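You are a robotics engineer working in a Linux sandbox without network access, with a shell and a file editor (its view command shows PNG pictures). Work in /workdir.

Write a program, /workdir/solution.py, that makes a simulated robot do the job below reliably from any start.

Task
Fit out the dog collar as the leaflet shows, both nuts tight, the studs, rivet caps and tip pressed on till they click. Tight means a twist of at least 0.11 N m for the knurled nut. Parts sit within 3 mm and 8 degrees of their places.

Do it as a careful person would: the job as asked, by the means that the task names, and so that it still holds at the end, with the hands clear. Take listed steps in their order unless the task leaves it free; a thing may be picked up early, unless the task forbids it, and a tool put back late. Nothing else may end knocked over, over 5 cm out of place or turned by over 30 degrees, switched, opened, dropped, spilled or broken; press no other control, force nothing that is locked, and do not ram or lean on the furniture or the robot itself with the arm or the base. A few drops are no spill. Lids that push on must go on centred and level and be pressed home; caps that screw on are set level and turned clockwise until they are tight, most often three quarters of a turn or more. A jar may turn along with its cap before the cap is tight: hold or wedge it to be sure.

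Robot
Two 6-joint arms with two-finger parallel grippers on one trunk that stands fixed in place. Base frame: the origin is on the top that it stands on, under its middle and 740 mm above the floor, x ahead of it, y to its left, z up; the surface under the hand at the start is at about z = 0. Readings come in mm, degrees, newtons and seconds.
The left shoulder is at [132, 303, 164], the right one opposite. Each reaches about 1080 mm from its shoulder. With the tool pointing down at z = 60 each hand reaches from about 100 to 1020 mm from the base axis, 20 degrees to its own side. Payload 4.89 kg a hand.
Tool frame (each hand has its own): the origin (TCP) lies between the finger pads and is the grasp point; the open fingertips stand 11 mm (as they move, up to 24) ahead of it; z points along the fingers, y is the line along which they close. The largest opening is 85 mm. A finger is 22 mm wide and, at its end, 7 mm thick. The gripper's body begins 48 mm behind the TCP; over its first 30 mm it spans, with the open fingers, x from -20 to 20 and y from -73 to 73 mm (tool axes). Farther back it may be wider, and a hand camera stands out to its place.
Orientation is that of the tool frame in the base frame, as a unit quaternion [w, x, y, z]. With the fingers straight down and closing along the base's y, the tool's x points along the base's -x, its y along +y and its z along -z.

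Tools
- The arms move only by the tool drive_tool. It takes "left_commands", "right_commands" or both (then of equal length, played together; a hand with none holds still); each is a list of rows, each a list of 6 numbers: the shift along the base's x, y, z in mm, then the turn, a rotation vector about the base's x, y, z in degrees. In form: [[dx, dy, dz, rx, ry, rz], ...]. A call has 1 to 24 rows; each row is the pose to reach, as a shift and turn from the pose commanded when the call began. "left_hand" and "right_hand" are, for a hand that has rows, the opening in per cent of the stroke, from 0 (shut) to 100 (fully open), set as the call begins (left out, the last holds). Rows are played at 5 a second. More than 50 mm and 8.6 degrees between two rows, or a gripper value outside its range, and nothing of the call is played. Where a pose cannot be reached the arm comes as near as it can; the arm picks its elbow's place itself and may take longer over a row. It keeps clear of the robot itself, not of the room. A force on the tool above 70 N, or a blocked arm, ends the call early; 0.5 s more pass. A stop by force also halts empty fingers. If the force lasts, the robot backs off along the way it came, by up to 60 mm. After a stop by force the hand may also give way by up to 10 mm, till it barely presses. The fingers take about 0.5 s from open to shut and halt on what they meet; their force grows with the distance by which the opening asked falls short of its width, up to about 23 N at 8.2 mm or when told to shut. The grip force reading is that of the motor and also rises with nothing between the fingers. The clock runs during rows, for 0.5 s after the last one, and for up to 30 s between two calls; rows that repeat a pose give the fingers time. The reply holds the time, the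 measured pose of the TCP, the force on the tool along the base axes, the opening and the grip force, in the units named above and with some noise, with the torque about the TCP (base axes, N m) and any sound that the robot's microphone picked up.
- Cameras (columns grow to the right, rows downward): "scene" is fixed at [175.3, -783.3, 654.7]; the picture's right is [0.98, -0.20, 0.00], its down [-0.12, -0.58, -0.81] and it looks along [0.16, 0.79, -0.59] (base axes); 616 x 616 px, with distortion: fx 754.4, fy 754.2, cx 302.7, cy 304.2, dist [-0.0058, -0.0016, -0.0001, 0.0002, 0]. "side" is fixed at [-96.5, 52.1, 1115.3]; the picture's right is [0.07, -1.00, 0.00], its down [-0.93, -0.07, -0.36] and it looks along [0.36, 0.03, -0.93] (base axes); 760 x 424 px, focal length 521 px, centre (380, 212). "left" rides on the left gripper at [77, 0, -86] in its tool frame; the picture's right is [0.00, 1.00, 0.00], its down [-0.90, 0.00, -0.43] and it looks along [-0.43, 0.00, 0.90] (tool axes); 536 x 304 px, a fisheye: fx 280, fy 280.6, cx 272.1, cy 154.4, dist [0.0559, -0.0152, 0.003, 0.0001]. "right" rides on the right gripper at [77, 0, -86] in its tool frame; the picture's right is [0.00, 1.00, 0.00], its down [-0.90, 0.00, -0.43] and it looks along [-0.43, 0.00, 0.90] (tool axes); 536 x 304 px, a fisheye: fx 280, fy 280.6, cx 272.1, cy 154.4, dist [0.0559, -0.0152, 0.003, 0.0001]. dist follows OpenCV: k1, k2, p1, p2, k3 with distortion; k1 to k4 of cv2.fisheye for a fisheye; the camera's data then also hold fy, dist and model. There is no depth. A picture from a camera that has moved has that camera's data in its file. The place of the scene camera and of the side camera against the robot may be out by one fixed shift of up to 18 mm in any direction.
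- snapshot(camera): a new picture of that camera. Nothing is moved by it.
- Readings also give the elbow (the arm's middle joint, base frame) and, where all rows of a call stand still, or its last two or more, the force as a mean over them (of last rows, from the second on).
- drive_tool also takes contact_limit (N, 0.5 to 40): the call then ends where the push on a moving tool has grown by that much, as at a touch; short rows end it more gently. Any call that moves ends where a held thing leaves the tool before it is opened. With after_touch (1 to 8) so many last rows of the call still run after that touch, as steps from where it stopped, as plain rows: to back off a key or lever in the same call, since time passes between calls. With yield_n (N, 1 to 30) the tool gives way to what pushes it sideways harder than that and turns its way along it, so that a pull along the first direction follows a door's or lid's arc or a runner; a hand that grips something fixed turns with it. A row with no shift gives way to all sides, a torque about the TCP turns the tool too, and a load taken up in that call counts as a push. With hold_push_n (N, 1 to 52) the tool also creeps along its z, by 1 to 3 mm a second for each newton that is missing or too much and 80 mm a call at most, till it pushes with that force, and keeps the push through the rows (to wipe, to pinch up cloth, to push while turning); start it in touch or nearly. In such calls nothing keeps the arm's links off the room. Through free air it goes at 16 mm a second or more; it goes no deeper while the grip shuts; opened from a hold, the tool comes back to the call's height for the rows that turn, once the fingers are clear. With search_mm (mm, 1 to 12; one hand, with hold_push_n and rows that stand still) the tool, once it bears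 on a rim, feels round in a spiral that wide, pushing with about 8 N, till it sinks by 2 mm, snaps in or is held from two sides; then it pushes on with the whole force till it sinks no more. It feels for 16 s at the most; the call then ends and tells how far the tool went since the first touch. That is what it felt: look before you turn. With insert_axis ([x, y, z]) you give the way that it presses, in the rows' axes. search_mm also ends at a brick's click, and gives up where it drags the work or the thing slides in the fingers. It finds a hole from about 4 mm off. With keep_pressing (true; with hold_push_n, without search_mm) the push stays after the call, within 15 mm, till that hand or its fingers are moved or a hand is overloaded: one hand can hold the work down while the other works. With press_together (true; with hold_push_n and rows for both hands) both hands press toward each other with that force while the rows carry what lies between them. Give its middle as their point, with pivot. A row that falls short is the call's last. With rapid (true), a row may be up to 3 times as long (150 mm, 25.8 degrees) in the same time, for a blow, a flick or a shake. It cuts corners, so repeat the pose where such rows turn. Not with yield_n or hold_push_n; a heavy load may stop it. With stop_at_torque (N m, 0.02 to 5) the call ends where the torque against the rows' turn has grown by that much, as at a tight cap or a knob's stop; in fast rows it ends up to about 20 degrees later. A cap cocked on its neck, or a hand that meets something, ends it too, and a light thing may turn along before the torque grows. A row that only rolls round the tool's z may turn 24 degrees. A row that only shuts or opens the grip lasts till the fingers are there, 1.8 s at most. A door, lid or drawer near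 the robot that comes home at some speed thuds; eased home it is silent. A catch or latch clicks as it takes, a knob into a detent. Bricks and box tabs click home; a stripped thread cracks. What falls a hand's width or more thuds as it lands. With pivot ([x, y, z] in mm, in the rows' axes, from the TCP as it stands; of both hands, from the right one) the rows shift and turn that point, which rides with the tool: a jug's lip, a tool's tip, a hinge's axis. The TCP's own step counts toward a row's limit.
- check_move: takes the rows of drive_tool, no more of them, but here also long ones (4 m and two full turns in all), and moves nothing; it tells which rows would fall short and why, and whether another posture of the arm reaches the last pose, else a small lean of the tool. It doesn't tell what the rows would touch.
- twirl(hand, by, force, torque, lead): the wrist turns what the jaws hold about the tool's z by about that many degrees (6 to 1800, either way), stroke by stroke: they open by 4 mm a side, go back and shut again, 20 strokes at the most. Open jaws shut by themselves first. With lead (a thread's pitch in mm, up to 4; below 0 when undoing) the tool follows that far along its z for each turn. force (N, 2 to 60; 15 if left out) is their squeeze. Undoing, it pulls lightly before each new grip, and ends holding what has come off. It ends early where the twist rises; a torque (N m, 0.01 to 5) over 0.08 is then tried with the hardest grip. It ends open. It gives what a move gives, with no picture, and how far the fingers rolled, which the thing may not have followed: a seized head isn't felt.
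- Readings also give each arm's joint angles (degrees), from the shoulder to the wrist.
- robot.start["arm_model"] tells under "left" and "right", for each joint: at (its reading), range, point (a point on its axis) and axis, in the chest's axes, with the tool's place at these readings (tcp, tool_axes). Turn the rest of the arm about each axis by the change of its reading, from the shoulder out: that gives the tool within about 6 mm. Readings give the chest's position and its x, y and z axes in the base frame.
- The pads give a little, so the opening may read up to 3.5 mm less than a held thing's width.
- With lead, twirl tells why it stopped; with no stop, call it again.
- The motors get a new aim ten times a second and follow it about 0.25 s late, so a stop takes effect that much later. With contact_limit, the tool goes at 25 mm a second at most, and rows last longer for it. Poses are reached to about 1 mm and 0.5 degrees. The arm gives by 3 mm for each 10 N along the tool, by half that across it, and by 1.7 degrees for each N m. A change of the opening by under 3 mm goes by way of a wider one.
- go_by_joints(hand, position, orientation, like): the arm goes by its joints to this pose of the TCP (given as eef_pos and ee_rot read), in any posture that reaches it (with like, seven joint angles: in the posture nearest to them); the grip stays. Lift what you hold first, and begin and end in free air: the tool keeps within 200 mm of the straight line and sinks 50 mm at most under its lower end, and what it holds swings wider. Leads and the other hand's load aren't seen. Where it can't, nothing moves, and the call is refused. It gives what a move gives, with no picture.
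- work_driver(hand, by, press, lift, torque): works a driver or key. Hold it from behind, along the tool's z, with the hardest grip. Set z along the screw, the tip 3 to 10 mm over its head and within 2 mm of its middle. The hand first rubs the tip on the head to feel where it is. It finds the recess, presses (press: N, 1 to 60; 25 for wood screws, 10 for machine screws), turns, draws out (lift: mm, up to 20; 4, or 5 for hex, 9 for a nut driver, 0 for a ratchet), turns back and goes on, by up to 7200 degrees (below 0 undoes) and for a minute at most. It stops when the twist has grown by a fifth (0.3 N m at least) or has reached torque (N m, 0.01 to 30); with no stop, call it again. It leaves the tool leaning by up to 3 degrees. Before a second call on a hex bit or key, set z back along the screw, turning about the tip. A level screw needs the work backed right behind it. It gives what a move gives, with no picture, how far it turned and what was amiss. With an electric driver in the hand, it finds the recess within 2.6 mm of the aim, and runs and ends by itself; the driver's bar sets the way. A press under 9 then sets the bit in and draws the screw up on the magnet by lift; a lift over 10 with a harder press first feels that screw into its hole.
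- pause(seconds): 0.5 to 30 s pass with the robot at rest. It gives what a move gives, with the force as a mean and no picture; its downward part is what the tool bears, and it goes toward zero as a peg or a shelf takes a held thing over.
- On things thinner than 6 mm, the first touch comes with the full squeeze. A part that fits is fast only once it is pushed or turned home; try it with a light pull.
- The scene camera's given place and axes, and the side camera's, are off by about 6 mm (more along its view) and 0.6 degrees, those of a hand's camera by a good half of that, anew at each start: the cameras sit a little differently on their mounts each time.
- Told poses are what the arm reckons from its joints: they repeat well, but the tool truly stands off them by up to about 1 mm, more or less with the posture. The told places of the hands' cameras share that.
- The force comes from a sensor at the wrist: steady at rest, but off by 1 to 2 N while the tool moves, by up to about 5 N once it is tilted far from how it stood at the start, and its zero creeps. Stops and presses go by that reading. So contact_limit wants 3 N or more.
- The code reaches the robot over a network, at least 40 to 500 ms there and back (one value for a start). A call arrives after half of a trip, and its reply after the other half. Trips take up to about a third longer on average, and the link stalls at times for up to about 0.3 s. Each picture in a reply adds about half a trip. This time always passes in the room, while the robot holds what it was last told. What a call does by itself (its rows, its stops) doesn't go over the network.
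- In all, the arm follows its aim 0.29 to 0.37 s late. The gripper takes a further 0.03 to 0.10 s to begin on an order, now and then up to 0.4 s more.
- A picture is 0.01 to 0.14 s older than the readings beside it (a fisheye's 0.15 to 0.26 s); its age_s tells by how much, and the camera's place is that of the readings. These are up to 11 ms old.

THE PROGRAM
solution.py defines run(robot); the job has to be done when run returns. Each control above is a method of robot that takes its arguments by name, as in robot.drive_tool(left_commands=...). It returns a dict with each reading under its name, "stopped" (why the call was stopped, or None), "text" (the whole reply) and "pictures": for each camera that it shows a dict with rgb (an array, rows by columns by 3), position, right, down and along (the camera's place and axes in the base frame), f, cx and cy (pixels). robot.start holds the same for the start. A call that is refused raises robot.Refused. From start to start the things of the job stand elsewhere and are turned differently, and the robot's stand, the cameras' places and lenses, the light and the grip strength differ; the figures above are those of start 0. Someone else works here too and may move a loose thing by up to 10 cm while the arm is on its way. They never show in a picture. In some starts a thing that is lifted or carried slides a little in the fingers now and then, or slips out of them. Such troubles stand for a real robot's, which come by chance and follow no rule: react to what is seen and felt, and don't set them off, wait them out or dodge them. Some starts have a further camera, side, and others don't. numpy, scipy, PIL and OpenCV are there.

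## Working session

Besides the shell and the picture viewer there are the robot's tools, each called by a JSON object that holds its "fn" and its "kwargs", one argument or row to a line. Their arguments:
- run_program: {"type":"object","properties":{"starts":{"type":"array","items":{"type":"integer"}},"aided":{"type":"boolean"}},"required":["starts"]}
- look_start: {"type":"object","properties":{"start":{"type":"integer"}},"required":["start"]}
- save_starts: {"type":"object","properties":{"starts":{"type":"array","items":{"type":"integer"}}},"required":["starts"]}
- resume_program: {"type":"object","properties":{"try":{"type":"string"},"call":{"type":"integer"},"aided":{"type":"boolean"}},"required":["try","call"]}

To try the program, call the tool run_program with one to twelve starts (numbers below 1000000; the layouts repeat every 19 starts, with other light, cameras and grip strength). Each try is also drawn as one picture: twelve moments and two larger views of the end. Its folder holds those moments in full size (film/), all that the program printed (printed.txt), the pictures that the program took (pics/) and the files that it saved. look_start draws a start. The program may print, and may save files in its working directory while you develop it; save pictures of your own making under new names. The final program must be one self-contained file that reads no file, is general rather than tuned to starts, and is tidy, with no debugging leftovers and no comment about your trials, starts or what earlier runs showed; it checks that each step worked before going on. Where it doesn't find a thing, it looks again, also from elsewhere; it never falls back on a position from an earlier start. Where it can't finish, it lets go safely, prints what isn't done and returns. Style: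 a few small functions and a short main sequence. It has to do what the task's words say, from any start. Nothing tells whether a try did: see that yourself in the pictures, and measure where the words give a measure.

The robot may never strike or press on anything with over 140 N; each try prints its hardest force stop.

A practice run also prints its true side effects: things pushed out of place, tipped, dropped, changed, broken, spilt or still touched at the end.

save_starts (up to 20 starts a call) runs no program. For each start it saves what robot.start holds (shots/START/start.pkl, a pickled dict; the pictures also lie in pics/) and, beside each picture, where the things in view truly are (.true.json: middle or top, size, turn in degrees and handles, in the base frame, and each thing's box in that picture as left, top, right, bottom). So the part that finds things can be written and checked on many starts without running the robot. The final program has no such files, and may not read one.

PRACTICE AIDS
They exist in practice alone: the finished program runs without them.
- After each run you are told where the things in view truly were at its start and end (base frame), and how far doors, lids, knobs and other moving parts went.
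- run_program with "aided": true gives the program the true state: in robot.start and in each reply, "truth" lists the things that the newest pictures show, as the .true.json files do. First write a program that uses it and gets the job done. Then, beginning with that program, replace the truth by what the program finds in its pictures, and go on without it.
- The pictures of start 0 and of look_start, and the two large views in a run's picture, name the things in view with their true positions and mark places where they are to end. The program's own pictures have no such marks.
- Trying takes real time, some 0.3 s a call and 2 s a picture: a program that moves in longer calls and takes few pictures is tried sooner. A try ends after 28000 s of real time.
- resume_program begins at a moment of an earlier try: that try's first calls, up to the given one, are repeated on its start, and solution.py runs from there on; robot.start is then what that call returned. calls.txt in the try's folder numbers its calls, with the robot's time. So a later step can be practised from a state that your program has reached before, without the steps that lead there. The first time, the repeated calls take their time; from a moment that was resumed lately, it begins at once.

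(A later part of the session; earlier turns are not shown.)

{"fn": "run_program", "kwargs": {
  "starts": [2,3,4,5,7,8,10,11,12,13,14,15],
  "aided": true
}}

```text
start 2: the program ran to its end; ended at 293 s after 233 calls; force stops 0; side effects: none; picture: runs/014_start2/film.png
truly, at the start (base frame, mm): buckle middle [280.0, 205.0, 16.0], turned -105.0 degrees; lead ring middle [263.0, 143.0, 16.0], turned -105.0 degrees; cover tab middle [269.0, 61.0, 16.0], turned -105.0 degrees; name plate middle [215.0, 75.0, 15.0], turned -105.0 degrees; knurled nut middle [516.0, 44.0, 5.0], turned 174.0 degrees; rivet cap middle [495.0, -77.0, 5.0], turned 171.0 degrees; knurled nut middle [311.0, -66.0, 5.0], turned 137.0 degrees; rivet cap middle [317.0, -139.0, 5.0], turned -93.0 degrees; stone stud middle [497.0, -10.0, 7.0], turned 116.0 degrees; cone stud middle [255.0, -124.0, 9.0], turned 169.0 degrees; stone stud middle [296.0, -430.0, 7.0], turned -58.0 degrees; stone stud middle [220.0, -31.0, 7.0], turned 95.0 degrees; cone stud middle [253.0, -55.0, 9.0], turned -44.0 degrees; stone stud middle [171.0, -360.0, 7.0], turned 15.0 degrees; strap tip middle [323.0, -37.0, 5.0], turned -149.0 degrees; leaflet middle [567.0, -381.0, 133.0], turned -89.0 degrees
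truly, at the end (base frame, mm): buckle middle [280.0, 205.0, 16.0], turned -105.0 degrees; lead ring middle [263.0, 143.0, 16.0], turned -105.0 degrees; cover tab middle [269.0, 61.0, 16.0], turned -105.0 degrees; name plate middle [215.0, 75.0, 15.0], turned -105.0 degrees; knurled nut middle [516.0, 44.0, 5.0], turned 174.0 degrees; rivet cap middle [495.0, -77.0, 5.0], turned 171.0 degrees; knurled nut middle [311.0, -66.0, 5.0], turned 137.0 degrees; rivet cap middle [317.0, -139.0, 5.0], turned -93.0 degrees; stone stud middle [497.0, -10.0, 7.0], turned 116.0 degrees; cone stud middle [255.0, -124.0, 9.0], turned 169.0 degrees; stone stud middle [296.0, -430.0, 7.0], turned -58.0 degrees; stone stud middle [220.0, -31.0, 7.0], turned 95.0 degrees; cone stud middle [253.0, -55.0, 9.0], turned -44.0 degrees; stone stud middle [171.0, -360.0, 7.0], turned 15.0 degrees; strap tip middle [323.0, -37.0, 5.0], turned -149.0 degrees; tip rest middle [280.0, -325.0, 8.0], turned -90.0 degrees
real 225 from 18:34:46

start 3: the program ran to its end; ended at 199 s after 178 calls; force stops 0; side effects: none; picture: runs/014_start3/film.png
truly, at the start (base frame, mm): buckle middle [275.0, 302.0, 16.0], turned -90.0 degrees; lead ring middle [275.0, 238.0, 16.0], turned -90.0 degrees; cover tab middle [303.0, 160.0, 16.0], turned -90.0 degrees; name plate middle [247.0, 160.0, 15.0], turned -90.0 degrees; knurled nut middle [472.0, 63.0, 5.0], turned -121.0 degrees; rivet cap middle [112.0, -34.0, 5.0], turned -141.0 degrees; knurled nut middle [310.0, 52.0, 5.0], turned -92.0 degrees; rivet cap middle [169.0, 354.0, 5.0], turned -133.0 degrees; stone stud middle [273.0, -139.0, 7.0], turned 95.0 degrees; cone stud middle [340.0, -336.0, 9.0], turned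 19.0 degrees; stone stud middle [487.0, -2.0, 7.0], turned -14.0 degrees; stone stud middle [449.0, -25.0, 7.0], turned -78.0 degrees; cone stud middle [184.0, 64.0, 9.0], turned -71.0 degrees; stone stud middle [219.0, 74.0, 7.0], turned -28.0 degrees; strap tip middle [174.0, -238.0, 5.0], turned 64.0 degrees; leaflet middle [581.0, -283.0, 133.0], turned -83.0 degrees
truly, at the end (base frame, mm): buckle middle [275.0, 302.0, 16.0], turned -90.0 degrees; lead ring middle [275.0, 238.0, 16.0], turned -90.0 degrees; cover tab middle [303.0, 160.0, 16.0], turned -90.0 degrees; name plate middle [247.0, 160.0, 15.0], turned -90.0 degrees; knurled nut middle [472.0, 63.0, 5.0], turned -121.0 degrees; rivet cap middle [112.0, -34.0, 5.0], turned -141.0 degrees; knurled nut middle [310.0, 52.0, 5.0], turned -92.0 degrees; rivet cap middle [169.0, 354.0, 5.0], turned -133.0 degrees; stone stud middle [273.0, -139.0, 7.0], turned 95.0 degrees; cone stud middle [340.0, -336.0, 9.0], turned 19.0 degrees; stone stud middle [487.0, -2.0, 7.0], turned -14.0 degrees; stone stud middle [449.0, -25.0, 7.0], turned -78.0 degrees; cone stud middle [184.0, 64.0, 9.0], turned -71.0 degrees; stone stud middle [219.0, 74.0, 7.0], turned -28.0 degrees; strap tip middle [174.0, -238.0, 5.0], turned 64.0 degrees; tip rest middle [280.0, -225.0, 8.0], turned -90.0 degrees
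real 180 from 18:34:51

start 4: the program ran to its end; ended at 239 s after 231 calls; force stops 0; side effects: none; picture: runs/014_start4/film.png
truly, at the start (base frame, mm): buckle middle [260.0, 152.0, 16.0], turned -89.0 degrees; lead ring middle [261.0, 88.0, 16.0], turned -89.0 degrees; cover tab middle [291.0, 11.0, 16.0], turned -89.0 degrees; name plate middle [235.0, 10.0, 15.0], turned -89.0 degrees; knurled nut middle [440.0, 215.0, 5.0], turned -37.0 degrees; rivet cap middle [464.0, 14.0, 5.0], turned 30.0 degrees; knurled nut middle [482.0, 176.0, 5.0], turned -59.0 degrees; rivet cap middle [231.0, -286.0, 5.0], turned 69.0 degrees; stone stud middle [486.0, -177.0, 7.0], turned -104.0 degrees; cone stud middle [137.0, -148.0, 9.0], turned 71.0 degrees; stone stud middle [195.0, -432.0, 7.0], turned -45.0 degrees; stone stud middle [232.0, -216.0, 7.0], turned 66.0 degrees; cone stud middle [140.0, -202.0, 9.0], turned 3.0 degrees; stone stud middle [226.0, -173.0, 7.0], turned -115.0 degrees; strap tip middle [279.0, -134.0, 5.0], turned 96.0 degrees; leaflet middle [615.0, -460.0, 133.0], turned -90.0 degrees
truly, at the end (base frame, mm): buckle middle [260.0, 152.0, 16.0], turned -89.0 degrees; lead ring middle [261.0, 88.0, 16.0], turned -89.0 degrees; cover tab middle [291.0, 11.0, 16.0], turned -89.0 degrees; name plate middle [235.0, 10.0, 15.0], turned -89.0 degrees; knurled nut middle [440.0, 215.0, 5.0], turned -37.0 degrees; rivet cap middle [464.0, 14.0, 5.0], turned 30.0 degrees; knurled nut middle [482.0, 176.0, 5.0], turned -59.0 degrees; rivet cap middle [179.0, -268.0, 5.0], turned 69.0 degrees; stone stud middle [486.0, -177.0, 7.0], turned -104.0 degrees; cone stud middle [137.0, -148.0, 9.0], turned 71.0 degrees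; stone stud middle [195.0, -432.0, 7.0], turned -45.0 degrees; stone stud middle [232.0, -216.0, 7.0], turned 66.0 degrees; cone stud middle [140.0, -202.0, 9.0], turned 3.0 degrees; stone stud middle [226.0, -173.0, 7.0], turned -115.0 degrees; strap tip middle [279.0, -134.0, 5.0], turned 96.0 degrees; collar strap middle [395.0, -152.0, 22.0], turned -90.0 degrees
real 208 from 18:34:48

start 5: the program ran to its end; ended at 200 s after 180 calls; force stops 0; side effects: none; picture: runs/014_start5/film.png
truly, at the start (base frame, mm): buckle middle [186.0, 289.0, 16.0], turned -90.0 degrees; lead ring middle [187.0, 225.0, 16.0], turned -90.0 degrees; cover tab middle [215.0, 147.0, 16.0], turned -90.0 degrees; name plate middle [159.0, 147.0, 15.0], turned -90.0 degrees; knurled nut middle [105.0, 259.0, 5.0], turned -8.0 degrees; rivet cap middle [214.0, -50.0, 5.0], turned -87.0 degrees; knurled nut middle [164.0, -65.0, 5.0], turned -146.0 degrees; rivet cap middle [26.0, -94.0, 5.0], turned -34.0 degrees; stone stud middle [99.0, 221.0, 7.0], turned 52.0 degrees; cone stud middle [35.0, 99.0, 9.0], turned 36.0 degrees; stone stud middle [385.0, 131.0, 7.0], turned -50.0 degrees; stone stud middle [108.0, 34.0, 7.0], turned 95.0 degrees; cone stud middle [361.0, 26.0, 9.0], turned -122.0 degrees; stone stud middle [59.0, 279.0, 7.0], turned -106.0 degrees; strap tip middle [76.0, -66.0, 5.0], turned -143.0 degrees; pattern card middle [506.0, 193.0, 76.0], turned -88.0 degrees
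truly, at the end (base frame, mm): buckle middle [186.0, 289.0, 16.0], turned -90.0 degrees; lead ring middle [187.0, 225.0, 16.0], turned -90.0 degrees; cover tab middle [215.0, 147.0, 16.0], turned -90.0 degrees; name plate middle [159.0, 147.0, 15.0], turned -90.0 degrees; knurled nut middle [105.0, 259.0, 5.0], turned -8.0 degrees; rivet cap middle [214.0, -50.0, 5.0], turned -87.0 degrees; knurled nut middle [164.0, -65.0, 5.0], turned -146.0 degrees; rivet cap middle [26.0, -94.0, 5.0], turned -34.0 degrees; stone stud middle [99.0, 221.0, 7.0], turned 52.0 degrees; cone stud middle [5.0, 140.0, 9.0], turned 28.0 degrees; stone stud middle [385.0, 131.0, 7.0], turned -50.0 degrees; stone stud middle [108.0, 34.0, 7.0], turned 95.0 degrees; cone stud middle [361.0, 26.0, 9.0], turned -122.0 degrees; stone stud middle [59.0, 279.0, 7.0], turned -106.0 degrees; strap tip middle [76.0, -66.0, 5.0], turned -143.0 degrees; leaflet middle [484.0, -287.0, 133.0], turned -80.0 degrees
real 180 from 18:34:47

start 7: the program ran to its end; ended at 241 s after 194 calls; force stops 0; side effects: none; picture: runs/014_start7/film.png
truly, at the start (base frame, mm): buckle middle [265.0, 78.0, 16.0], turned -110.0 degrees; lead ring middle [243.0, 18.0, 16.0], turned -110.0 degrees; cover tab middle [242.0, -64.0, 16.0], turned -110.0 degrees; name plate middle [190.0, -45.0, 15.0], turned -110.0 degrees; knurled nut middle [506.0, -18.0, 5.0], turned -65.0 degrees; rivet cap middle [484.0, 102.0, 5.0], turned -63.0 degrees; knurled nut middle [369.0, 181.0, 5.0], turned 67.0 degrees; rivet cap middle [191.0, -207.0, 5.0], turned 48.0 degrees; stone stud middle [481.0, -113.0, 7.0], turned 89.0 degrees; cone stud middle [531.0, -196.0, 9.0], turned 32.0 degrees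; stone stud middle [296.0, -169.0, 7.0], turned 83.0 degrees; stone stud middle [188.0, -453.0, 7.0], turned -155.0 degrees; cone stud middle [451.0, -170.0, 9.0], turned -73.0 degrees; stone stud middle [495.0, -177.0, 7.0], turned 58.0 degrees; strap tip middle [270.0, -223.0, 5.0], turned -156.0 degrees; leaflet middle [596.0, -462.0, 133.0], turned -89.0 degrees
truly, at the end (base frame, mm): buckle middle [265.0, 78.0, 16.0], turned -110.0 degrees; lead ring middle [243.0, 18.0, 16.0], turned -110.0 degrees; cover tab middle [242.0, -64.0, 16.0], turned -110.0 degrees; name plate middle [190.0, -45.0, 15.0], turned -110.0 degrees; knurled nut middle [506.0, -18.0, 5.0], turned -65.0 degrees; rivet cap middle [484.0, 102.0, 5.0], turned -63.0 degrees; knurled nut middle [369.0, 181.0, 5.0], turned 67.0 degrees; rivet cap middle [191.0, -207.0, 5.0], turned 48.0 degrees; stone stud middle [481.0, -113.0, 7.0], turned 89.0 degrees; cone stud middle [531.0, -196.0, 9.0], turned 32.0 degrees; stone stud middle [296.0, -169.0, 7.0], turned 83.0 degrees; stone stud middle [188.0, -453.0, 7.0], turned -155.0 degrees; cone stud middle [451.0, -170.0, 9.0], turned -73.0 degrees; stone stud middle [495.0, -177.0, 7.0], turned 58.0 degrees; strap tip middle [270.0, -223.0, 5.0], turned -156.0 degrees; collar strap middle [395.0, -152.0, 22.0], turned -90.0 degrees
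real 178 from 18:35:55

start 8: the program ran to its end; ended at 244 s after 153 calls; force stops 0; side effects: none; picture: runs/014_start8/film.png
truly, at the start (base frame, mm): buckle middle [183.0, 302.0, 16.0], turned -90.0 degrees; lead ring middle [183.0, 238.0, 16.0], turned -90.0 degrees; cover tab middle [210.0, 160.0, 16.0], turned -90.0 degrees; name plate middle [154.0, 161.0, 15.0], turned -90.0 degrees; knurled nut middle [220.0, 367.0, 5.0], turned -38.0 degrees; rivet cap middle [365.0, 103.0, 5.0], turned 110.0 degrees; knurled nut middle [393.0, 292.0, 5.0], turned -156.0 degrees; rivet cap middle [49.0, 220.0, 5.0], turned -55.0 degrees; stone stud middle [397.0, -10.0, 7.0], turned 165.0 degrees; cone stud middle [405.0, 181.0, 9.0], turned -179.0 degrees; stone stud middle [124.0, 61.0, 7.0], turned 85.0 degrees; stone stud middle [80.0, 104.0, 7.0], turned 78.0 degrees; cone stud middle [116.0, -90.0, 9.0], turned 59.0 degrees; stone stud middle [172.0, -159.0, 7.0], turned -164.0 degrees; strap tip middle [416.0, 11.0, 5.0], turned 36.0 degrees; letter n type middle [340.0, 510.0, 13.0], turned -94.0 degrees
truly, at the end (base frame, mm): buckle middle [183.0, 302.0, 16.0], turned -90.0 degrees; lead ring middle [183.0, 238.0, 16.0], turned -90.0 degrees; cover tab middle [210.0, 160.0, 16.0], turned -90.0 degrees; name plate middle [154.0, 161.0, 15.0], turned -90.0 degrees; knurled nut middle [220.0, 367.0, 5.0], turned -38.0 degrees; rivet cap middle [369.0, 188.0, 5.0], turned 115.0 degrees; knurled nut middle [393.0, 292.0, 5.0], turned -156.0 degrees; rivet cap middle [49.0, 220.0, 5.0], turned -55.0 degrees; stone stud middle [397.0, -10.0, 7.0], turned 165.0 degrees; cone stud middle [405.0, 181.0, 9.0], turned -179.0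 degrees; stone stud middle [124.0, 61.0, 7.0], turned 85.0 degrees; stone stud middle [80.0, 104.0, 7.0], turned 78.0 degrees; cone stud middle [116.0, -90.0, 9.0], turned 59.0 degrees; stone stud middle [172.0, -159.0, 7.0], turned -164.0 degrees; strap tip middle [416.0, 11.0, 5.0], turned 36.0 degrees; leaflet middle [482.0, -296.0, 133.0], turned -96.0 degrees
real 191 from 18:35:25

start 10: the program ran to its end; ended at 186 s after 150 calls; force stops 0; side effects: none; picture: runs/014_start10/film.png
truly, at the start (base frame, mm): buckle middle [244.0, 197.0, 16.0], turned -77.0 degrees; lead ring middle [258.0, 135.0, 16.0], turned -77.0 degrees; cover tab middle [303.0, 65.0, 16.0], turned -77.0 degrees; name plate middle [248.0, 53.0, 15.0], turned -77.0 degrees; knurled nut middle [446.0, 282.0, 5.0], turned -27.0 degrees; rivet cap middle [509.0, -55.0, 5.0], turned 30.0 degrees; knurled nut middle [471.0, -62.0, 5.0], turned 64.0 degrees; rivet cap middle [301.0, -197.0, 5.0], turned -62.0 degrees; stone stud middle [333.0, -93.0, 7.0], turned -73.0 degrees; cone stud middle [302.0, -151.0, 9.0], turned -7.0 degrees; stone stud middle [126.0, -162.0, 7.0], turned -140.0 degrees; stone stud middle [142.0, 97.0, 7.0], turned -41.0 degrees; cone stud middle [257.0, -254.0, 9.0], turned 59.0 degrees; stone stud middle [161.0, -96.0, 7.0], turned 159.0 degrees; strap tip middle [274.0, -51.0, 5.0], turned 138.0 degrees; leaflet middle [602.0, -353.0, 133.0], turned -95.0 degrees
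truly, at the end (base frame, mm): buckle middle [244.0, 197.0, 16.0], turned -77.0 degrees; lead ring middle [258.0, 135.0, 16.0], turned -77.0 degrees; cover tab middle [303.0, 65.0, 16.0], turned -77.0 degrees; name plate middle [248.0, 53.0, 15.0], turned -77.0 degrees; knurled nut middle [446.0, 282.0, 5.0], turned -27.0 degrees; rivet cap middle [509.0, -55.0, 5.0], turned 30.0 degrees; knurled nut middle [471.0, -62.0, 5.0], turned 64.0 degrees; rivet cap middle [301.0, -197.0, 5.0], turned -62.0 degrees; stone stud middle [333.0, -93.0, 7.0], turned -73.0 degrees; cone stud middle [302.0, -151.0, 9.0], turned -7.0 degrees; stone stud middle [126.0, -162.0, 7.0], turned -140.0 degrees; stone stud middle [142.0, 97.0, 7.0], turned -41.0 degrees; cone stud middle [257.0, -254.0, 9.0], turned 59.0 degrees; stone stud middle [161.0, -96.0, 7.0], turned 159.0 degrees; strap tip middle [274.0, -51.0, 5.0], turned 138.0 degrees; tip rest middle [280.0, -325.0, 8.0], turned -90.0 degrees
real 163 from 18:35:15

start 11: the program ran to its end; ended at 221 s after 222 calls; force stops 0; side effects: none; picture: runs/014_start11/film.png
truly, at the start (base frame, mm): buckle middle [244.0, 258.0, 16.0], turned -87.0 degrees; lead ring middle [247.0, 194.0, 16.0], turned -87.0 degrees; cover tab middle [279.0, 118.0, 16.0], turned -87.0 degrees; name plate middle [223.0, 115.0, 15.0], turned -87.0 degrees; knurled nut middle [501.0, 173.0, 5.0], turned -89.0 degrees; rivet cap middle [467.0, -131.0, 5.0], turned -153.0 degrees; knurled nut middle [336.0, 77.0, 5.0], turned -116.0 degrees; rivet cap middle [297.0, -23.0, 5.0], turned -107.0 degrees; stone stud middle [242.0, -83.0, 7.0], turned 30.0 degrees; cone stud middle [276.0, -151.0, 9.0], turned -103.0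 degrees; stone stud middle [100.0, -167.0, 7.0], turned -11.0 degrees; stone stud middle [207.0, -233.0, 7.0], turned -143.0 degrees; cone stud middle [278.0, -89.0, 9.0], turned -140.0 degrees; stone stud middle [190.0, -336.0, 7.0], turned -62.0 degrees; strap tip middle [256.0, -197.0, 5.0], turned 87.0 degrees; pattern card middle [594.0, 570.0, 76.0], turned -90.0 degrees
truly, at the end (base frame, mm): buckle middle [244.0, 258.0, 16.0], turned -87.0 degrees; lead ring middle [247.0, 194.0, 16.0], turned -87.0 degrees; cover tab middle [279.0, 118.0, 16.0], turned -87.0 degrees; name plate middle [223.0, 115.0, 15.0], turned -87.0 degrees; knurled nut middle [501.0, 173.0, 5.0], turned -89.0 degrees; rivet cap middle [467.0, -131.0, 5.0], turned -153.0 degrees; knurled nut middle [336.0, 77.0, 5.0], turned -116.0 degrees; rivet cap middle [297.0, -23.0, 5.0], turned -107.0 degrees; stone stud middle [242.0, -83.0, 7.0], turned 30.0 degrees; cone stud middle [276.0, -151.0, 9.0], turned -103.0 degrees; stone stud middle [100.0, -167.0, 7.0], turned -11.0 degrees; stone stud middle [207.0, -233.0, 7.0], turned -143.0 degrees; cone stud middle [278.0, -89.0, 9.0], turned -140.0 degrees; stone stud middle [164.0, -413.0, 7.0], turned -75.0 degrees; strap tip middle [256.0, -197.0, 5.0], turned 87.0 degrees; tip rest middle [280.0, -275.0, 8.0], turned -90.0 degrees
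real 177 from 18:35:52

start 12: the program ran to its end; ended at 191 s after 168 calls; force stops 0; side effects: none; picture: runs/014_start12/film.png
truly, at the start (base frame, mm): buckle middle [171.0, 179.0, 16.0], turned -67.0 degrees; lead ring middle [196.0, 120.0, 16.0], turned -67.0 degrees; cover tab middle [252.0, 60.0, 16.0], turned -67.0 degrees; name plate middle [200.0, 38.0, 15.0], turned -67.0 degrees; knurled nut middle [251.0, 296.0, 5.0], turned 92.0 degrees; rivet cap middle [478.0, -44.0, 5.0], turned 105.0 degrees; knurled nut middle [492.0, 181.0, 5.0], turned 79.0 degrees; rivet cap middle [286.0, -74.0, 5.0], turned -39.0 degrees; stone stud middle [324.0, 2.0, 7.0], turned 169.0 degrees; cone stud middle [162.0, -198.0, 9.0], turned 8.0 degrees; stone stud middle [271.0, -116.0, 7.0], turned -154.0 degrees; stone stud middle [467.0, -264.0, 7.0], turned 131.0 degrees; cone stud middle [363.0, -323.0, 9.0], turned 176.0 degrees; stone stud middle [478.0, 16.0, 7.0], turned -6.0 degrees; strap tip middle [174.0, -74.0, 5.0], turned -175.0 degrees; leaflet middle [618.0, -333.0, 133.0], turned -87.0 degrees
truly, at the end (base frame, mm): buckle middle [171.0, 179.0, 16.0], turned -67.0 degrees; lead ring middle [196.0, 120.0, 16.0], turned -67.0 degrees; cover tab middle [252.0, 60.0, 16.0], turned -67.0 degrees; name plate middle [200.0, 38.0, 15.0], turned -67.0 degrees; knurled nut middle [251.0, 296.0, 5.0], turned 92.0 degrees; rivet cap middle [478.0, -44.0, 5.0], turned 105.0 degrees; knurled nut middle [492.0, 181.0, 5.0], turned 79.0 degrees; rivet cap middle [286.0, -74.0, 5.0], turned -39.0 degrees; stone stud middle [324.0, 2.0, 7.0], turned 169.0 degrees; cone stud middle [162.0, -198.0, 9.0], turned 8.0 degrees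; stone stud middle [271.0, -116.0, 7.0], turned -154.0 degrees; stone stud middle [467.0, -264.0, 7.0], turned 131.0 degrees; cone stud middle [335.0, -373.0, 9.0], turned 179.0 degrees; stone stud middle [478.0, 16.0, 7.0], turned -6.0 degrees; strap tip middle [174.0, -74.0, 5.0], turned -175.0 degrees; tip rest middle [280.0, -275.0, 8.0], turned -90.0 degrees
real 169 from 18:35:25

start 13: the program ran to its end; ended at 196 s after 155 calls; force stops 0; side effects: none; picture: runs/014_start13/film.png
truly, at the start (base frame, mm): buckle middle [161.0, 285.0, 16.0], turned -95.0 degrees; lead ring middle [155.0, 221.0, 16.0], turned -95.0 degrees; cover tab middle [176.0, 141.0, 16.0], turned -95.0 degrees; name plate middle [120.0, 147.0, 15.0], turned -95.0 degrees; knurled nut middle [353.0, 84.0, 5.0], turned 143.0 degrees; rivet cap middle [392.0, 293.0, 5.0], turned -87.0 degrees; knurled nut middle [382.0, 202.0, 5.0], turned -7.0 degrees; rivet cap middle [227.0, 408.0, 5.0], turned -75.0 degrees; stone stud middle [83.0, -19.0, 7.0], turned 144.0 degrees; cone stud middle [403.0, 36.0, 9.0], turned 9.0 degrees; stone stud middle [183.0, -84.0, 7.0], turned -31.0 degrees; stone stud middle [403.0, 112.0, 7.0], turned -126.0 degrees; cone stud middle [59.0, 147.0, 9.0], turned -114.0 degrees; stone stud middle [166.0, 29.0, 7.0], turned 41.0 degrees; strap tip middle [190.0, -24.0, 5.0], turned -20.0 degrees; pattern card middle [494.0, 620.0, 76.0], turned -90.0 degrees
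truly, at the end (base frame, mm): buckle middle [161.0, 285.0, 16.0], turned -95.0 degrees; lead ring middle [155.0, 221.0, 16.0], turned -95.0 degrees; cover tab middle [176.0, 141.0, 16.0], turned -95.0 degrees; name plate middle [120.0, 147.0, 15.0], turned -95.0 degrees; knurled nut middle [353.0, 84.0, 5.0], turned 143.0 degrees; rivet cap middle [392.0, 293.0, 5.0], turned -87.0 degrees; knurled nut middle [382.0, 202.0, 5.0], turned -7.0 degrees; rivet cap middle [227.0, 408.0, 5.0], turned -75.0 degrees; stone stud middle [83.0, -19.0, 7.0], turned 144.0 degrees; cone stud middle [403.0, 36.0, 9.0], turned 9.0 degrees; stone stud middle [183.0, -84.0, 7.0], turned -31.0 degrees; stone stud middle [403.0, 112.0, 7.0], turned -126.0 degrees; cone stud middle [59.0, 147.0, 9.0], turned -114.0 degrees; stone stud middle [166.0, 29.0, 7.0], turned 41.0 degrees; strap tip middle [190.0, -24.0, 5.0], turned -20.0 degrees; leaflet middle [518.0, -246.0, 133.0], turned -93.0 degrees
real 175 from 18:35:25

start 14: the program ran to its end; ended at 187 s after 168 calls; force stops 0; side effects: none; picture: runs/014_start14/film.png
truly, at the start (base frame, mm): buckle middle [205.0, 144.0, 16.0], turned -121.0 degrees; lead ring middle [171.0, 89.0, 16.0], turned -121.0 degrees; cover tab middle [154.0, 8.0, 16.0], turned -121.0 degrees; name plate middle [107.0, 37.0, 15.0], turned -121.0 degrees; knurled nut middle [405.0, 115.0, 5.0], turned -149.0 degrees; rivet cap middle [210.0, -123.0, 5.0], turned 151.0 degrees; knurled nut middle [448.0, 97.0, 5.0], turned -129.0 degrees; rivet cap middle [128.0, -196.0, 5.0], turned 100.0 degrees; stone stud middle [410.0, 5.0, 7.0], turned 159.0 degrees; cone stud middle [274.0, -107.0, 9.0], turned -66.0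 degrees; stone stud middle [198.0, -89.0, 7.0], turned -26.0 degrees; stone stud middle [13.0, -117.0, 7.0], turned -119.0 degrees; cone stud middle [421.0, -45.0, 9.0], turned -159.0 degrees; stone stud middle [249.0, -162.0, 7.0], turned -77.0 degrees; strap tip middle [329.0, -388.0, 5.0], turned 48.0 degrees; leaflet middle [535.0, -313.0, 133.0], turned -95.0 degrees
truly, at the end (base frame, mm): buckle middle [205.0, 144.0, 16.0], turned -121.0 degrees; lead ring middle [171.0, 89.0, 16.0], turned -121.0 degrees; cover tab middle [154.0, 8.0, 16.0], turned -121.0 degrees; name plate middle [107.0, 37.0, 15.0], turned -121.0 degrees; knurled nut middle [405.0, 115.0, 5.0], turned -149.0 degrees; rivet cap middle [210.0, -123.0, 5.0], turned 151.0 degrees; knurled nut middle [448.0, 97.0, 5.0], turned -129.0 degrees; rivet cap middle [128.0, -196.0, 5.0], turned 100.0 degrees; stone stud middle [410.0, 5.0, 7.0], turned 159.0 degrees; cone stud middle [274.0, -107.0, 9.0], turned -66.0 degrees; stone stud middle [133.0, -72.0, 7.0], turned -8.0 degrees; stone stud middle [13.0, -117.0, 7.0], turned -119.0 degrees; cone stud middle [421.0, -45.0, 9.0], turned -159.0 degrees; stone stud middle [249.0, -162.0, 7.0], turned -77.0 degrees; strap tip middle [329.0, -388.0, 5.0], turned 48.0 degrees; leaflet middle [535.0, -313.0, 133.0], turned -95.0 degrees
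real 165 from 18:35:47

start 15: the program ran to its end; ended at 211 s after 273 calls; force stops 0; side effects: none; picture: runs/014_start15/film.png
truly, at the start (base frame, mm): buckle middle [277.0, 79.0, 16.0], turned -89.0 degrees; lead ring middle [278.0, 15.0, 16.0], turned -89.0 degrees; cover tab middle [307.0, -62.0, 16.0], turned -89.0 degrees; name plate middle [251.0, -63.0, 15.0], turned -89.0 degrees; knurled nut middle [407.0, 201.0, 5.0], turned 83.0 degrees; rivet cap middle [196.0, 62.0, 5.0], turned -123.0 degrees; knurled nut middle [254.0, 190.0, 5.0], turned 119.0 degrees; rivet cap middle [136.0, -147.0, 5.0], turned 140.0 degrees; stone stud middle [298.0, -360.0, 7.0], turned 156.0 degrees; cone stud middle [244.0, -226.0, 9.0], turned 2.0 degrees; stone stud middle [222.0, -273.0, 7.0], turned -119.0 degrees; stone stud middle [177.0, -403.0, 7.0], turned -95.0 degrees; cone stud middle [156.0, -46.0, 9.0], turned -78.0 degrees; stone stud middle [293.0, -215.0, 7.0], turned -87.0 degrees; strap tip middle [111.0, -301.0, 5.0], turned -106.0 degrees; leaflet middle [582.0, -478.0, 133.0], turned -90.0 degrees
truly, at the end (base frame, mm): buckle middle [277.0, 79.0, 16.0], turned -89.0 degrees; lead ring middle [278.0, 15.0, 16.0], turned -89.0 degrees; cover tab middle [307.0, -62.0, 16.0], turned -89.0 degrees; name plate middle [251.0, -63.0, 15.0], turned -89.0 degrees; knurled nut middle [407.0, 201.0, 5.0], turned 83.0 degrees; rivet cap middle [196.0, 62.0, 5.0], turned -123.0 degrees; knurled nut middle [254.0, 190.0, 5.0], turned 119.0 degrees; rivet cap middle [136.0, -147.0, 5.0], turned 140.0 degrees; stone stud middle [298.0, -360.0, 7.0], turned 156.0 degrees; cone stud middle [244.0, -226.0, 9.0], turned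 2.0 degrees; stone stud middle [222.0, -273.0, 7.0], turned -119.0 degrees; stone stud middle [177.0, -403.0, 7.0], turned -95.0 degrees; cone stud middle [156.0, -46.0, 9.0], turned -78.0 degrees; stone stud middle [293.0, -215.0, 7.0], turned -87.0 degrees; strap tip middle [111.0, -301.0, 5.0], turned -106.0 degrees; collar strap middle [395.0, -152.0, 22.0], turned -90.0 degrees
real 178 from 18:35:56
```

{"fn": "run_program", "kwargs": {
  "starts": [0,16,17],
  "aided": true
}}

```text
start 0: the program ran to its end; ended at 265 s after 208 calls; force stops 0; side effects: none; picture: runs/015_start0/film.png
truly, at the start (base frame, mm): buckle middle [201.0, 323.0, 16.0], turned -85.0 degrees; lead ring middle [206.0, 259.0, 16.0], turned -85.0 degrees; cover tab middle [241.0, 184.0, 16.0], turned -85.0 degrees; name plate middle [186.0, 179.0, 15.0], turned -85.0 degrees; knurled nut middle [276.0, 66.0, 5.0], turned 92.0 degrees; rivet cap middle [260.0, 30.0, 5.0], turned 140.0 degrees; knurled nut middle [432.0, 84.0, 5.0], turned 30.0 degrees; rivet cap middle [53.0, 77.0, 5.0], turned -59.0 degrees; stone stud middle [200.0, -2.0, 7.0], turned 117.0 degrees; cone stud middle [407.0, 168.0, 9.0], turned -3.0 degrees; stone stud middle [221.0, -41.0, 7.0], turned 162.0 degrees; stone stud middle [461.0, 14.0, 7.0], turned 129.0 degrees; cone stud middle [418.0, 0.0, 9.0], turned 152.0 degrees; stone stud middle [161.0, -303.0, 7.0], turned -46.0 degrees; strap tip middle [248.0, -104.0, 5.0], turned -149.0 degrees; collar strap middle [345.0, 48.0, 22.0], turned -90.0 degrees
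truly, at the end (base frame, mm): buckle middle [201.0, 323.0, 16.0], turned -85.0 degrees; lead ring middle [206.0, 259.0, 16.0], turned -85.0 degrees; cover tab middle [241.0, 184.0, 16.0], turned -85.0 degrees; name plate middle [186.0, 179.0, 15.0], turned -85.0 degrees; knurled nut middle [276.0, 66.0, 5.0], turned 92.0 degrees; rivet cap middle [260.0, 30.0, 5.0], turned 140.0 degrees; knurled nut middle [432.0, 84.0, 5.0], turned 30.0 degrees; rivet cap middle [53.0, 77.0, 5.0], turned -59.0 degrees; stone stud middle [200.0, -2.0, 7.0], turned 117.0 degrees; cone stud middle [407.0, 168.0, 9.0], turned -3.0 degrees; stone stud middle [221.0, -41.0, 7.0], turned 162.0 degrees; stone stud middle [461.0, 14.0, 7.0], turned 129.0 degrees; cone stud middle [418.0, 0.0, 9.0], turned 152.0 degrees; stone stud middle [161.0, -303.0, 7.0], turned -46.0 degrees; strap tip middle [248.0, -104.0, 5.0], turned -149.0 degrees; leaflet middle [557.0, -232.0, 133.0], turned -92.0 degrees
real 147 from 18:39:18

start 16: the program ran to its end; ended at 213 s after 153 calls; force stops 0; side effects: none; picture: runs/015_start16/film.png
truly, at the start (base frame, mm): buckle middle [270.0, 222.0, 16.0], turned -90.0 degrees; lead ring middle [270.0, 158.0, 16.0], turned -90.0 degrees; cover tab middle [298.0, 80.0, 16.0], turned -90.0 degrees; name plate middle [242.0, 80.0, 15.0], turned -90.0 degrees; knurled nut middle [480.0, 6.0, 5.0], turned -31.0 degrees; rivet cap middle [114.0, 66.0, 5.0], turned -3.0 degrees; knurled nut middle [492.0, -124.0, 5.0], turned 74.0 degrees; rivet cap middle [474.0, 80.0, 5.0], turned 35.0 degrees; stone stud middle [480.0, -196.0, 7.0], turned 125.0 degrees; cone stud middle [521.0, 80.0, 9.0], turned 67.0 degrees; stone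 stud middle [177.0, -106.0, 7.0], turned 161.0 degrees; stone stud middle [237.0, -86.0, 7.0], turned 47.0 degrees; cone stud middle [253.0, -257.0, 9.0], turned 55.0 degrees; stone stud middle [134.0, -127.0, 7.0], turned 136.0 degrees; strap tip middle [322.0, -388.0, 5.0], turned 73.0 degrees; leaflet middle [623.0, -309.0, 133.0], turned -92.0 degrees
truly, at the end (base frame, mm): buckle middle [270.0, 222.0, 16.0], turned -90.0 degrees; lead ring middle [270.0, 158.0, 16.0], turned -90.0 degrees; cover tab middle [298.0, 80.0, 16.0], turned -90.0 degrees; name plate middle [242.0, 80.0, 15.0], turned -90.0 degrees; knurled nut middle [480.0, 6.0, 5.0], turned -31.0 degrees; rivet cap middle [114.0, 66.0, 5.0], turned -3.0 degrees; knurled nut middle [492.0, -124.0, 5.0], turned 74.0 degrees; rivet cap middle [474.0, 80.0, 5.0], turned 35.0 degrees; stone stud middle [480.0, -196.0, 7.0], turned 125.0 degrees; cone stud middle [521.0, 80.0, 9.0], turned 67.0 degrees; stone stud middle [177.0, -106.0, 7.0], turned 161.0 degrees; stone stud middle [237.0, -86.0, 7.0], turned 47.0 degrees; cone stud middle [253.0, -257.0, 9.0], turned 55.0 degrees; stone stud middle [134.0, -127.0, 7.0], turned 136.0 degrees; strap tip middle [322.0, -388.0, 5.0], turned 73.0 degrees; tip rest middle [280.0, -325.0, 8.0], turned -90.0 degrees
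real 121 from 18:39:18

start 17: the program ran to its end; ended at 207 s after 150 calls; force stops 0; side effects: none; picture: runs/015_start17/film.png
truly, at the start (base frame, mm): buckle middle [275.0, 202.0, 16.0], turned -90.0 degrees; lead ring middle [275.0, 138.0, 16.0], turned -90.0 degrees; cover tab middle [303.0, 60.0, 16.0], turned -90.0 degrees; name plate middle [247.0, 60.0, 15.0], turned -90.0 degrees; knurled nut middle [506.0, 239.0, 5.0], turned 171.0 degrees; rivet cap middle [463.0, 46.0, 5.0], turned 88.0 degrees; knurled nut middle [472.0, 184.0, 5.0], turned -136.0 degrees; rivet cap middle [273.0, -173.0, 5.0], turned -168.0 degrees; stone stud middle [481.0, 112.0, 7.0], turned 105.0 degrees; cone stud middle [152.0, 86.0, 9.0], turned -153.0 degrees; stone stud middle [297.0, -263.0, 7.0], turned -57.0 degrees; stone stud middle [134.0, -57.0, 7.0], turned -48.0 degrees; cone stud middle [221.0, -206.0, 9.0], turned -42.0 degrees; stone stud middle [307.0, -37.0, 7.0], turned -134.0 degrees; strap tip middle [296.0, -88.0, 5.0], turned -16.0 degrees; pattern card middle [610.0, 62.0, 76.0], turned -86.0 degrees
truly, at the end (base frame, mm): buckle middle [275.0, 202.0, 16.0], turned -90.0 degrees; lead ring middle [275.0, 138.0, 16.0], turned -90.0 degrees; cover tab middle [303.0, 60.0, 16.0], turned -90.0 degrees; name plate middle [247.0, 60.0, 15.0], turned -90.0 degrees; knurled nut middle [506.0, 239.0, 5.0], turned 171.0 degrees; rivet cap middle [463.0, 46.0, 5.0], turned 88.0 degrees; knurled nut middle [472.0, 184.0, 5.0], turned -136.0 degrees; rivet cap middle [273.0, -173.0, 5.0], turned -168.0 degrees; stone stud middle [481.0, 112.0, 7.0], turned 105.0 degrees; cone stud middle [152.0, 86.0, 9.0], turned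 -153.0 degrees; stone stud middle [297.0, -263.0, 7.0], turned -57.0 degrees; stone stud middle [134.0, -57.0, 7.0], turned -48.0 degrees; cone stud middle [221.0, -206.0, 9.0], turned -42.0 degrees; stone stud middle [307.0, -37.0, 7.0], turned -134.0 degrees; strap tip middle [296.0, -88.0, 5.0], turned -16.0 degrees; tip rest middle [280.0, -325.0, 8.0], turned -90.0 degrees
real 119 from 18:39:18
```

```bash
cd /workdir; for d in runs/01[45]_start*; do echo "== $d $(grep 'SEAT 250' $d/log.txt | head -1)"; grep -E "SEAT.*False|GRASP|NOREACH|Trace|Error|out of reach" $d/log.txt | grep -v " n 0 " | cut -c1-200; done
```

```text
== runs/014_start10 SEAT 250 [395.0, -302.0, 35.0, -90.0, 0.0] True 
== runs/014_start11 SEAT 250 [395.0, -252.0, 35.0, -90.0, 0.0] True 
GRASP stone stud [190.0, -336.0, 7.0] -62.0 n 52 15 25
GRASP stone stud [207.0, -233.0, 7.0] -143.0 n 18 0 15
== runs/014_start12 SEAT 250 [395.0, -252.0, 35.0, -90.0, 0.0] True 
GRASP cone stud [162.0, -198.0, 9.0] 8.0 n 18 0 15
== runs/014_start13 SEAT 250 [295.0, -202.0, 35.0, -90.0, 0.0] True 
GRASP rivet cap [227.0, 408.0, 5.0] -75.0 n 3 -30 0
GRASP stone stud [83.0, -19.0, 7.0] 144.0 n 2 15 0
== runs/014_start14 SEAT 250 [345.0, -252.0, 35.0, -90.0, 0.0] True 
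GRASP rivet cap [128.0, -196.0, 5.0] 100.0 n 18 0 15
== runs/014_start15 SEAT 250 [395.0, -402.0, 35.0, -90.0, 0.0] True 
GRASP stone stud [177.0, -403.0, 7.0] -95.0 n 78 0 35
GRASP stone stud [298.0, -360.0, 7.0] 156.0 n 18 0 15
GRASP stone stud [222.0, -273.0, 7.0] -119.0 n 18 0 15
GRASP strap tip [111.0, -301.0, 5.0] -106.0 n 7 74.0 25
== runs/014_start2 SEAT 250 [395.0, -302.0, 35.0, -90.0, 0.0] True 
GRASP stone stud [296.0, -430.0, 7.0] -58.0 n 18 0 15
GRASP stone stud [171.0, -360.0, 7.0] 15.0 n 64 45 25
== runs/014_start3 SEAT 250 [395.0, -202.0, 35.0, -90.0, 0.0] True 
GRASP rivet cap [169.0, 354.0, 5.0] -133.0 n 22 15 15
GRASP strap tip [174.0, -238.0, 5.0] 64.0 n 3 64.0 15
== runs/014_start4 SEAT 250 [395.0, -402.0, 35.0, -90.0, 0.0] True 
GRASP rivet cap [231.0, -286.0, 5.0] 69.0 n 18 0 15
GRASP cone stud [140.0, -202.0, 9.0] 3.0 n 18 0 15
GRASP stone stud [195.0, -432.0, 7.0] -45.0 n 44 0 25
== runs/014_start5 SEAT 250 [295.0, -202.0, 35.0, -90.0, 0.0] True 
GRASP cone stud [35.0, 99.0, 9.0] 36.0 n 18 0 15
GRASP stone stud [59.0, 279.0, 7.0] -106.0 n 8 60 0
GRASP strap tip [76.0, -66.0, 5.0] -143.0 n 2 37.0 15
== runs/014_start7 SEAT 250 [395.0, -402.0, 35.0, -90.0, 0.0] True 
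GRASP stone stud [188.0, -453.0, 7.0] -155.0 n 44 0 25
== runs/014_start8 SEAT 250 [295.0, -202.0, 35.0, -90.0, 0.0] True 
GRASP knurled nut [220.0, 367.0, 5.0] -38.0 n 2 15 0
== runs/015_start0 SEAT 250 [345.0, -202.0, 35.0, -90.0, 0.0] True 
GRASP stone stud [161.0, -303.0, 7.0] -46.0 n 58 30 25
== runs/015_start16 SEAT 250 [395.0, -302.0, 35.0, -90.0, 0.0] True 
== runs/015_start17 SEAT 250 [395.0, -302.0, 35.0, -90.0, 0.0] True 
```

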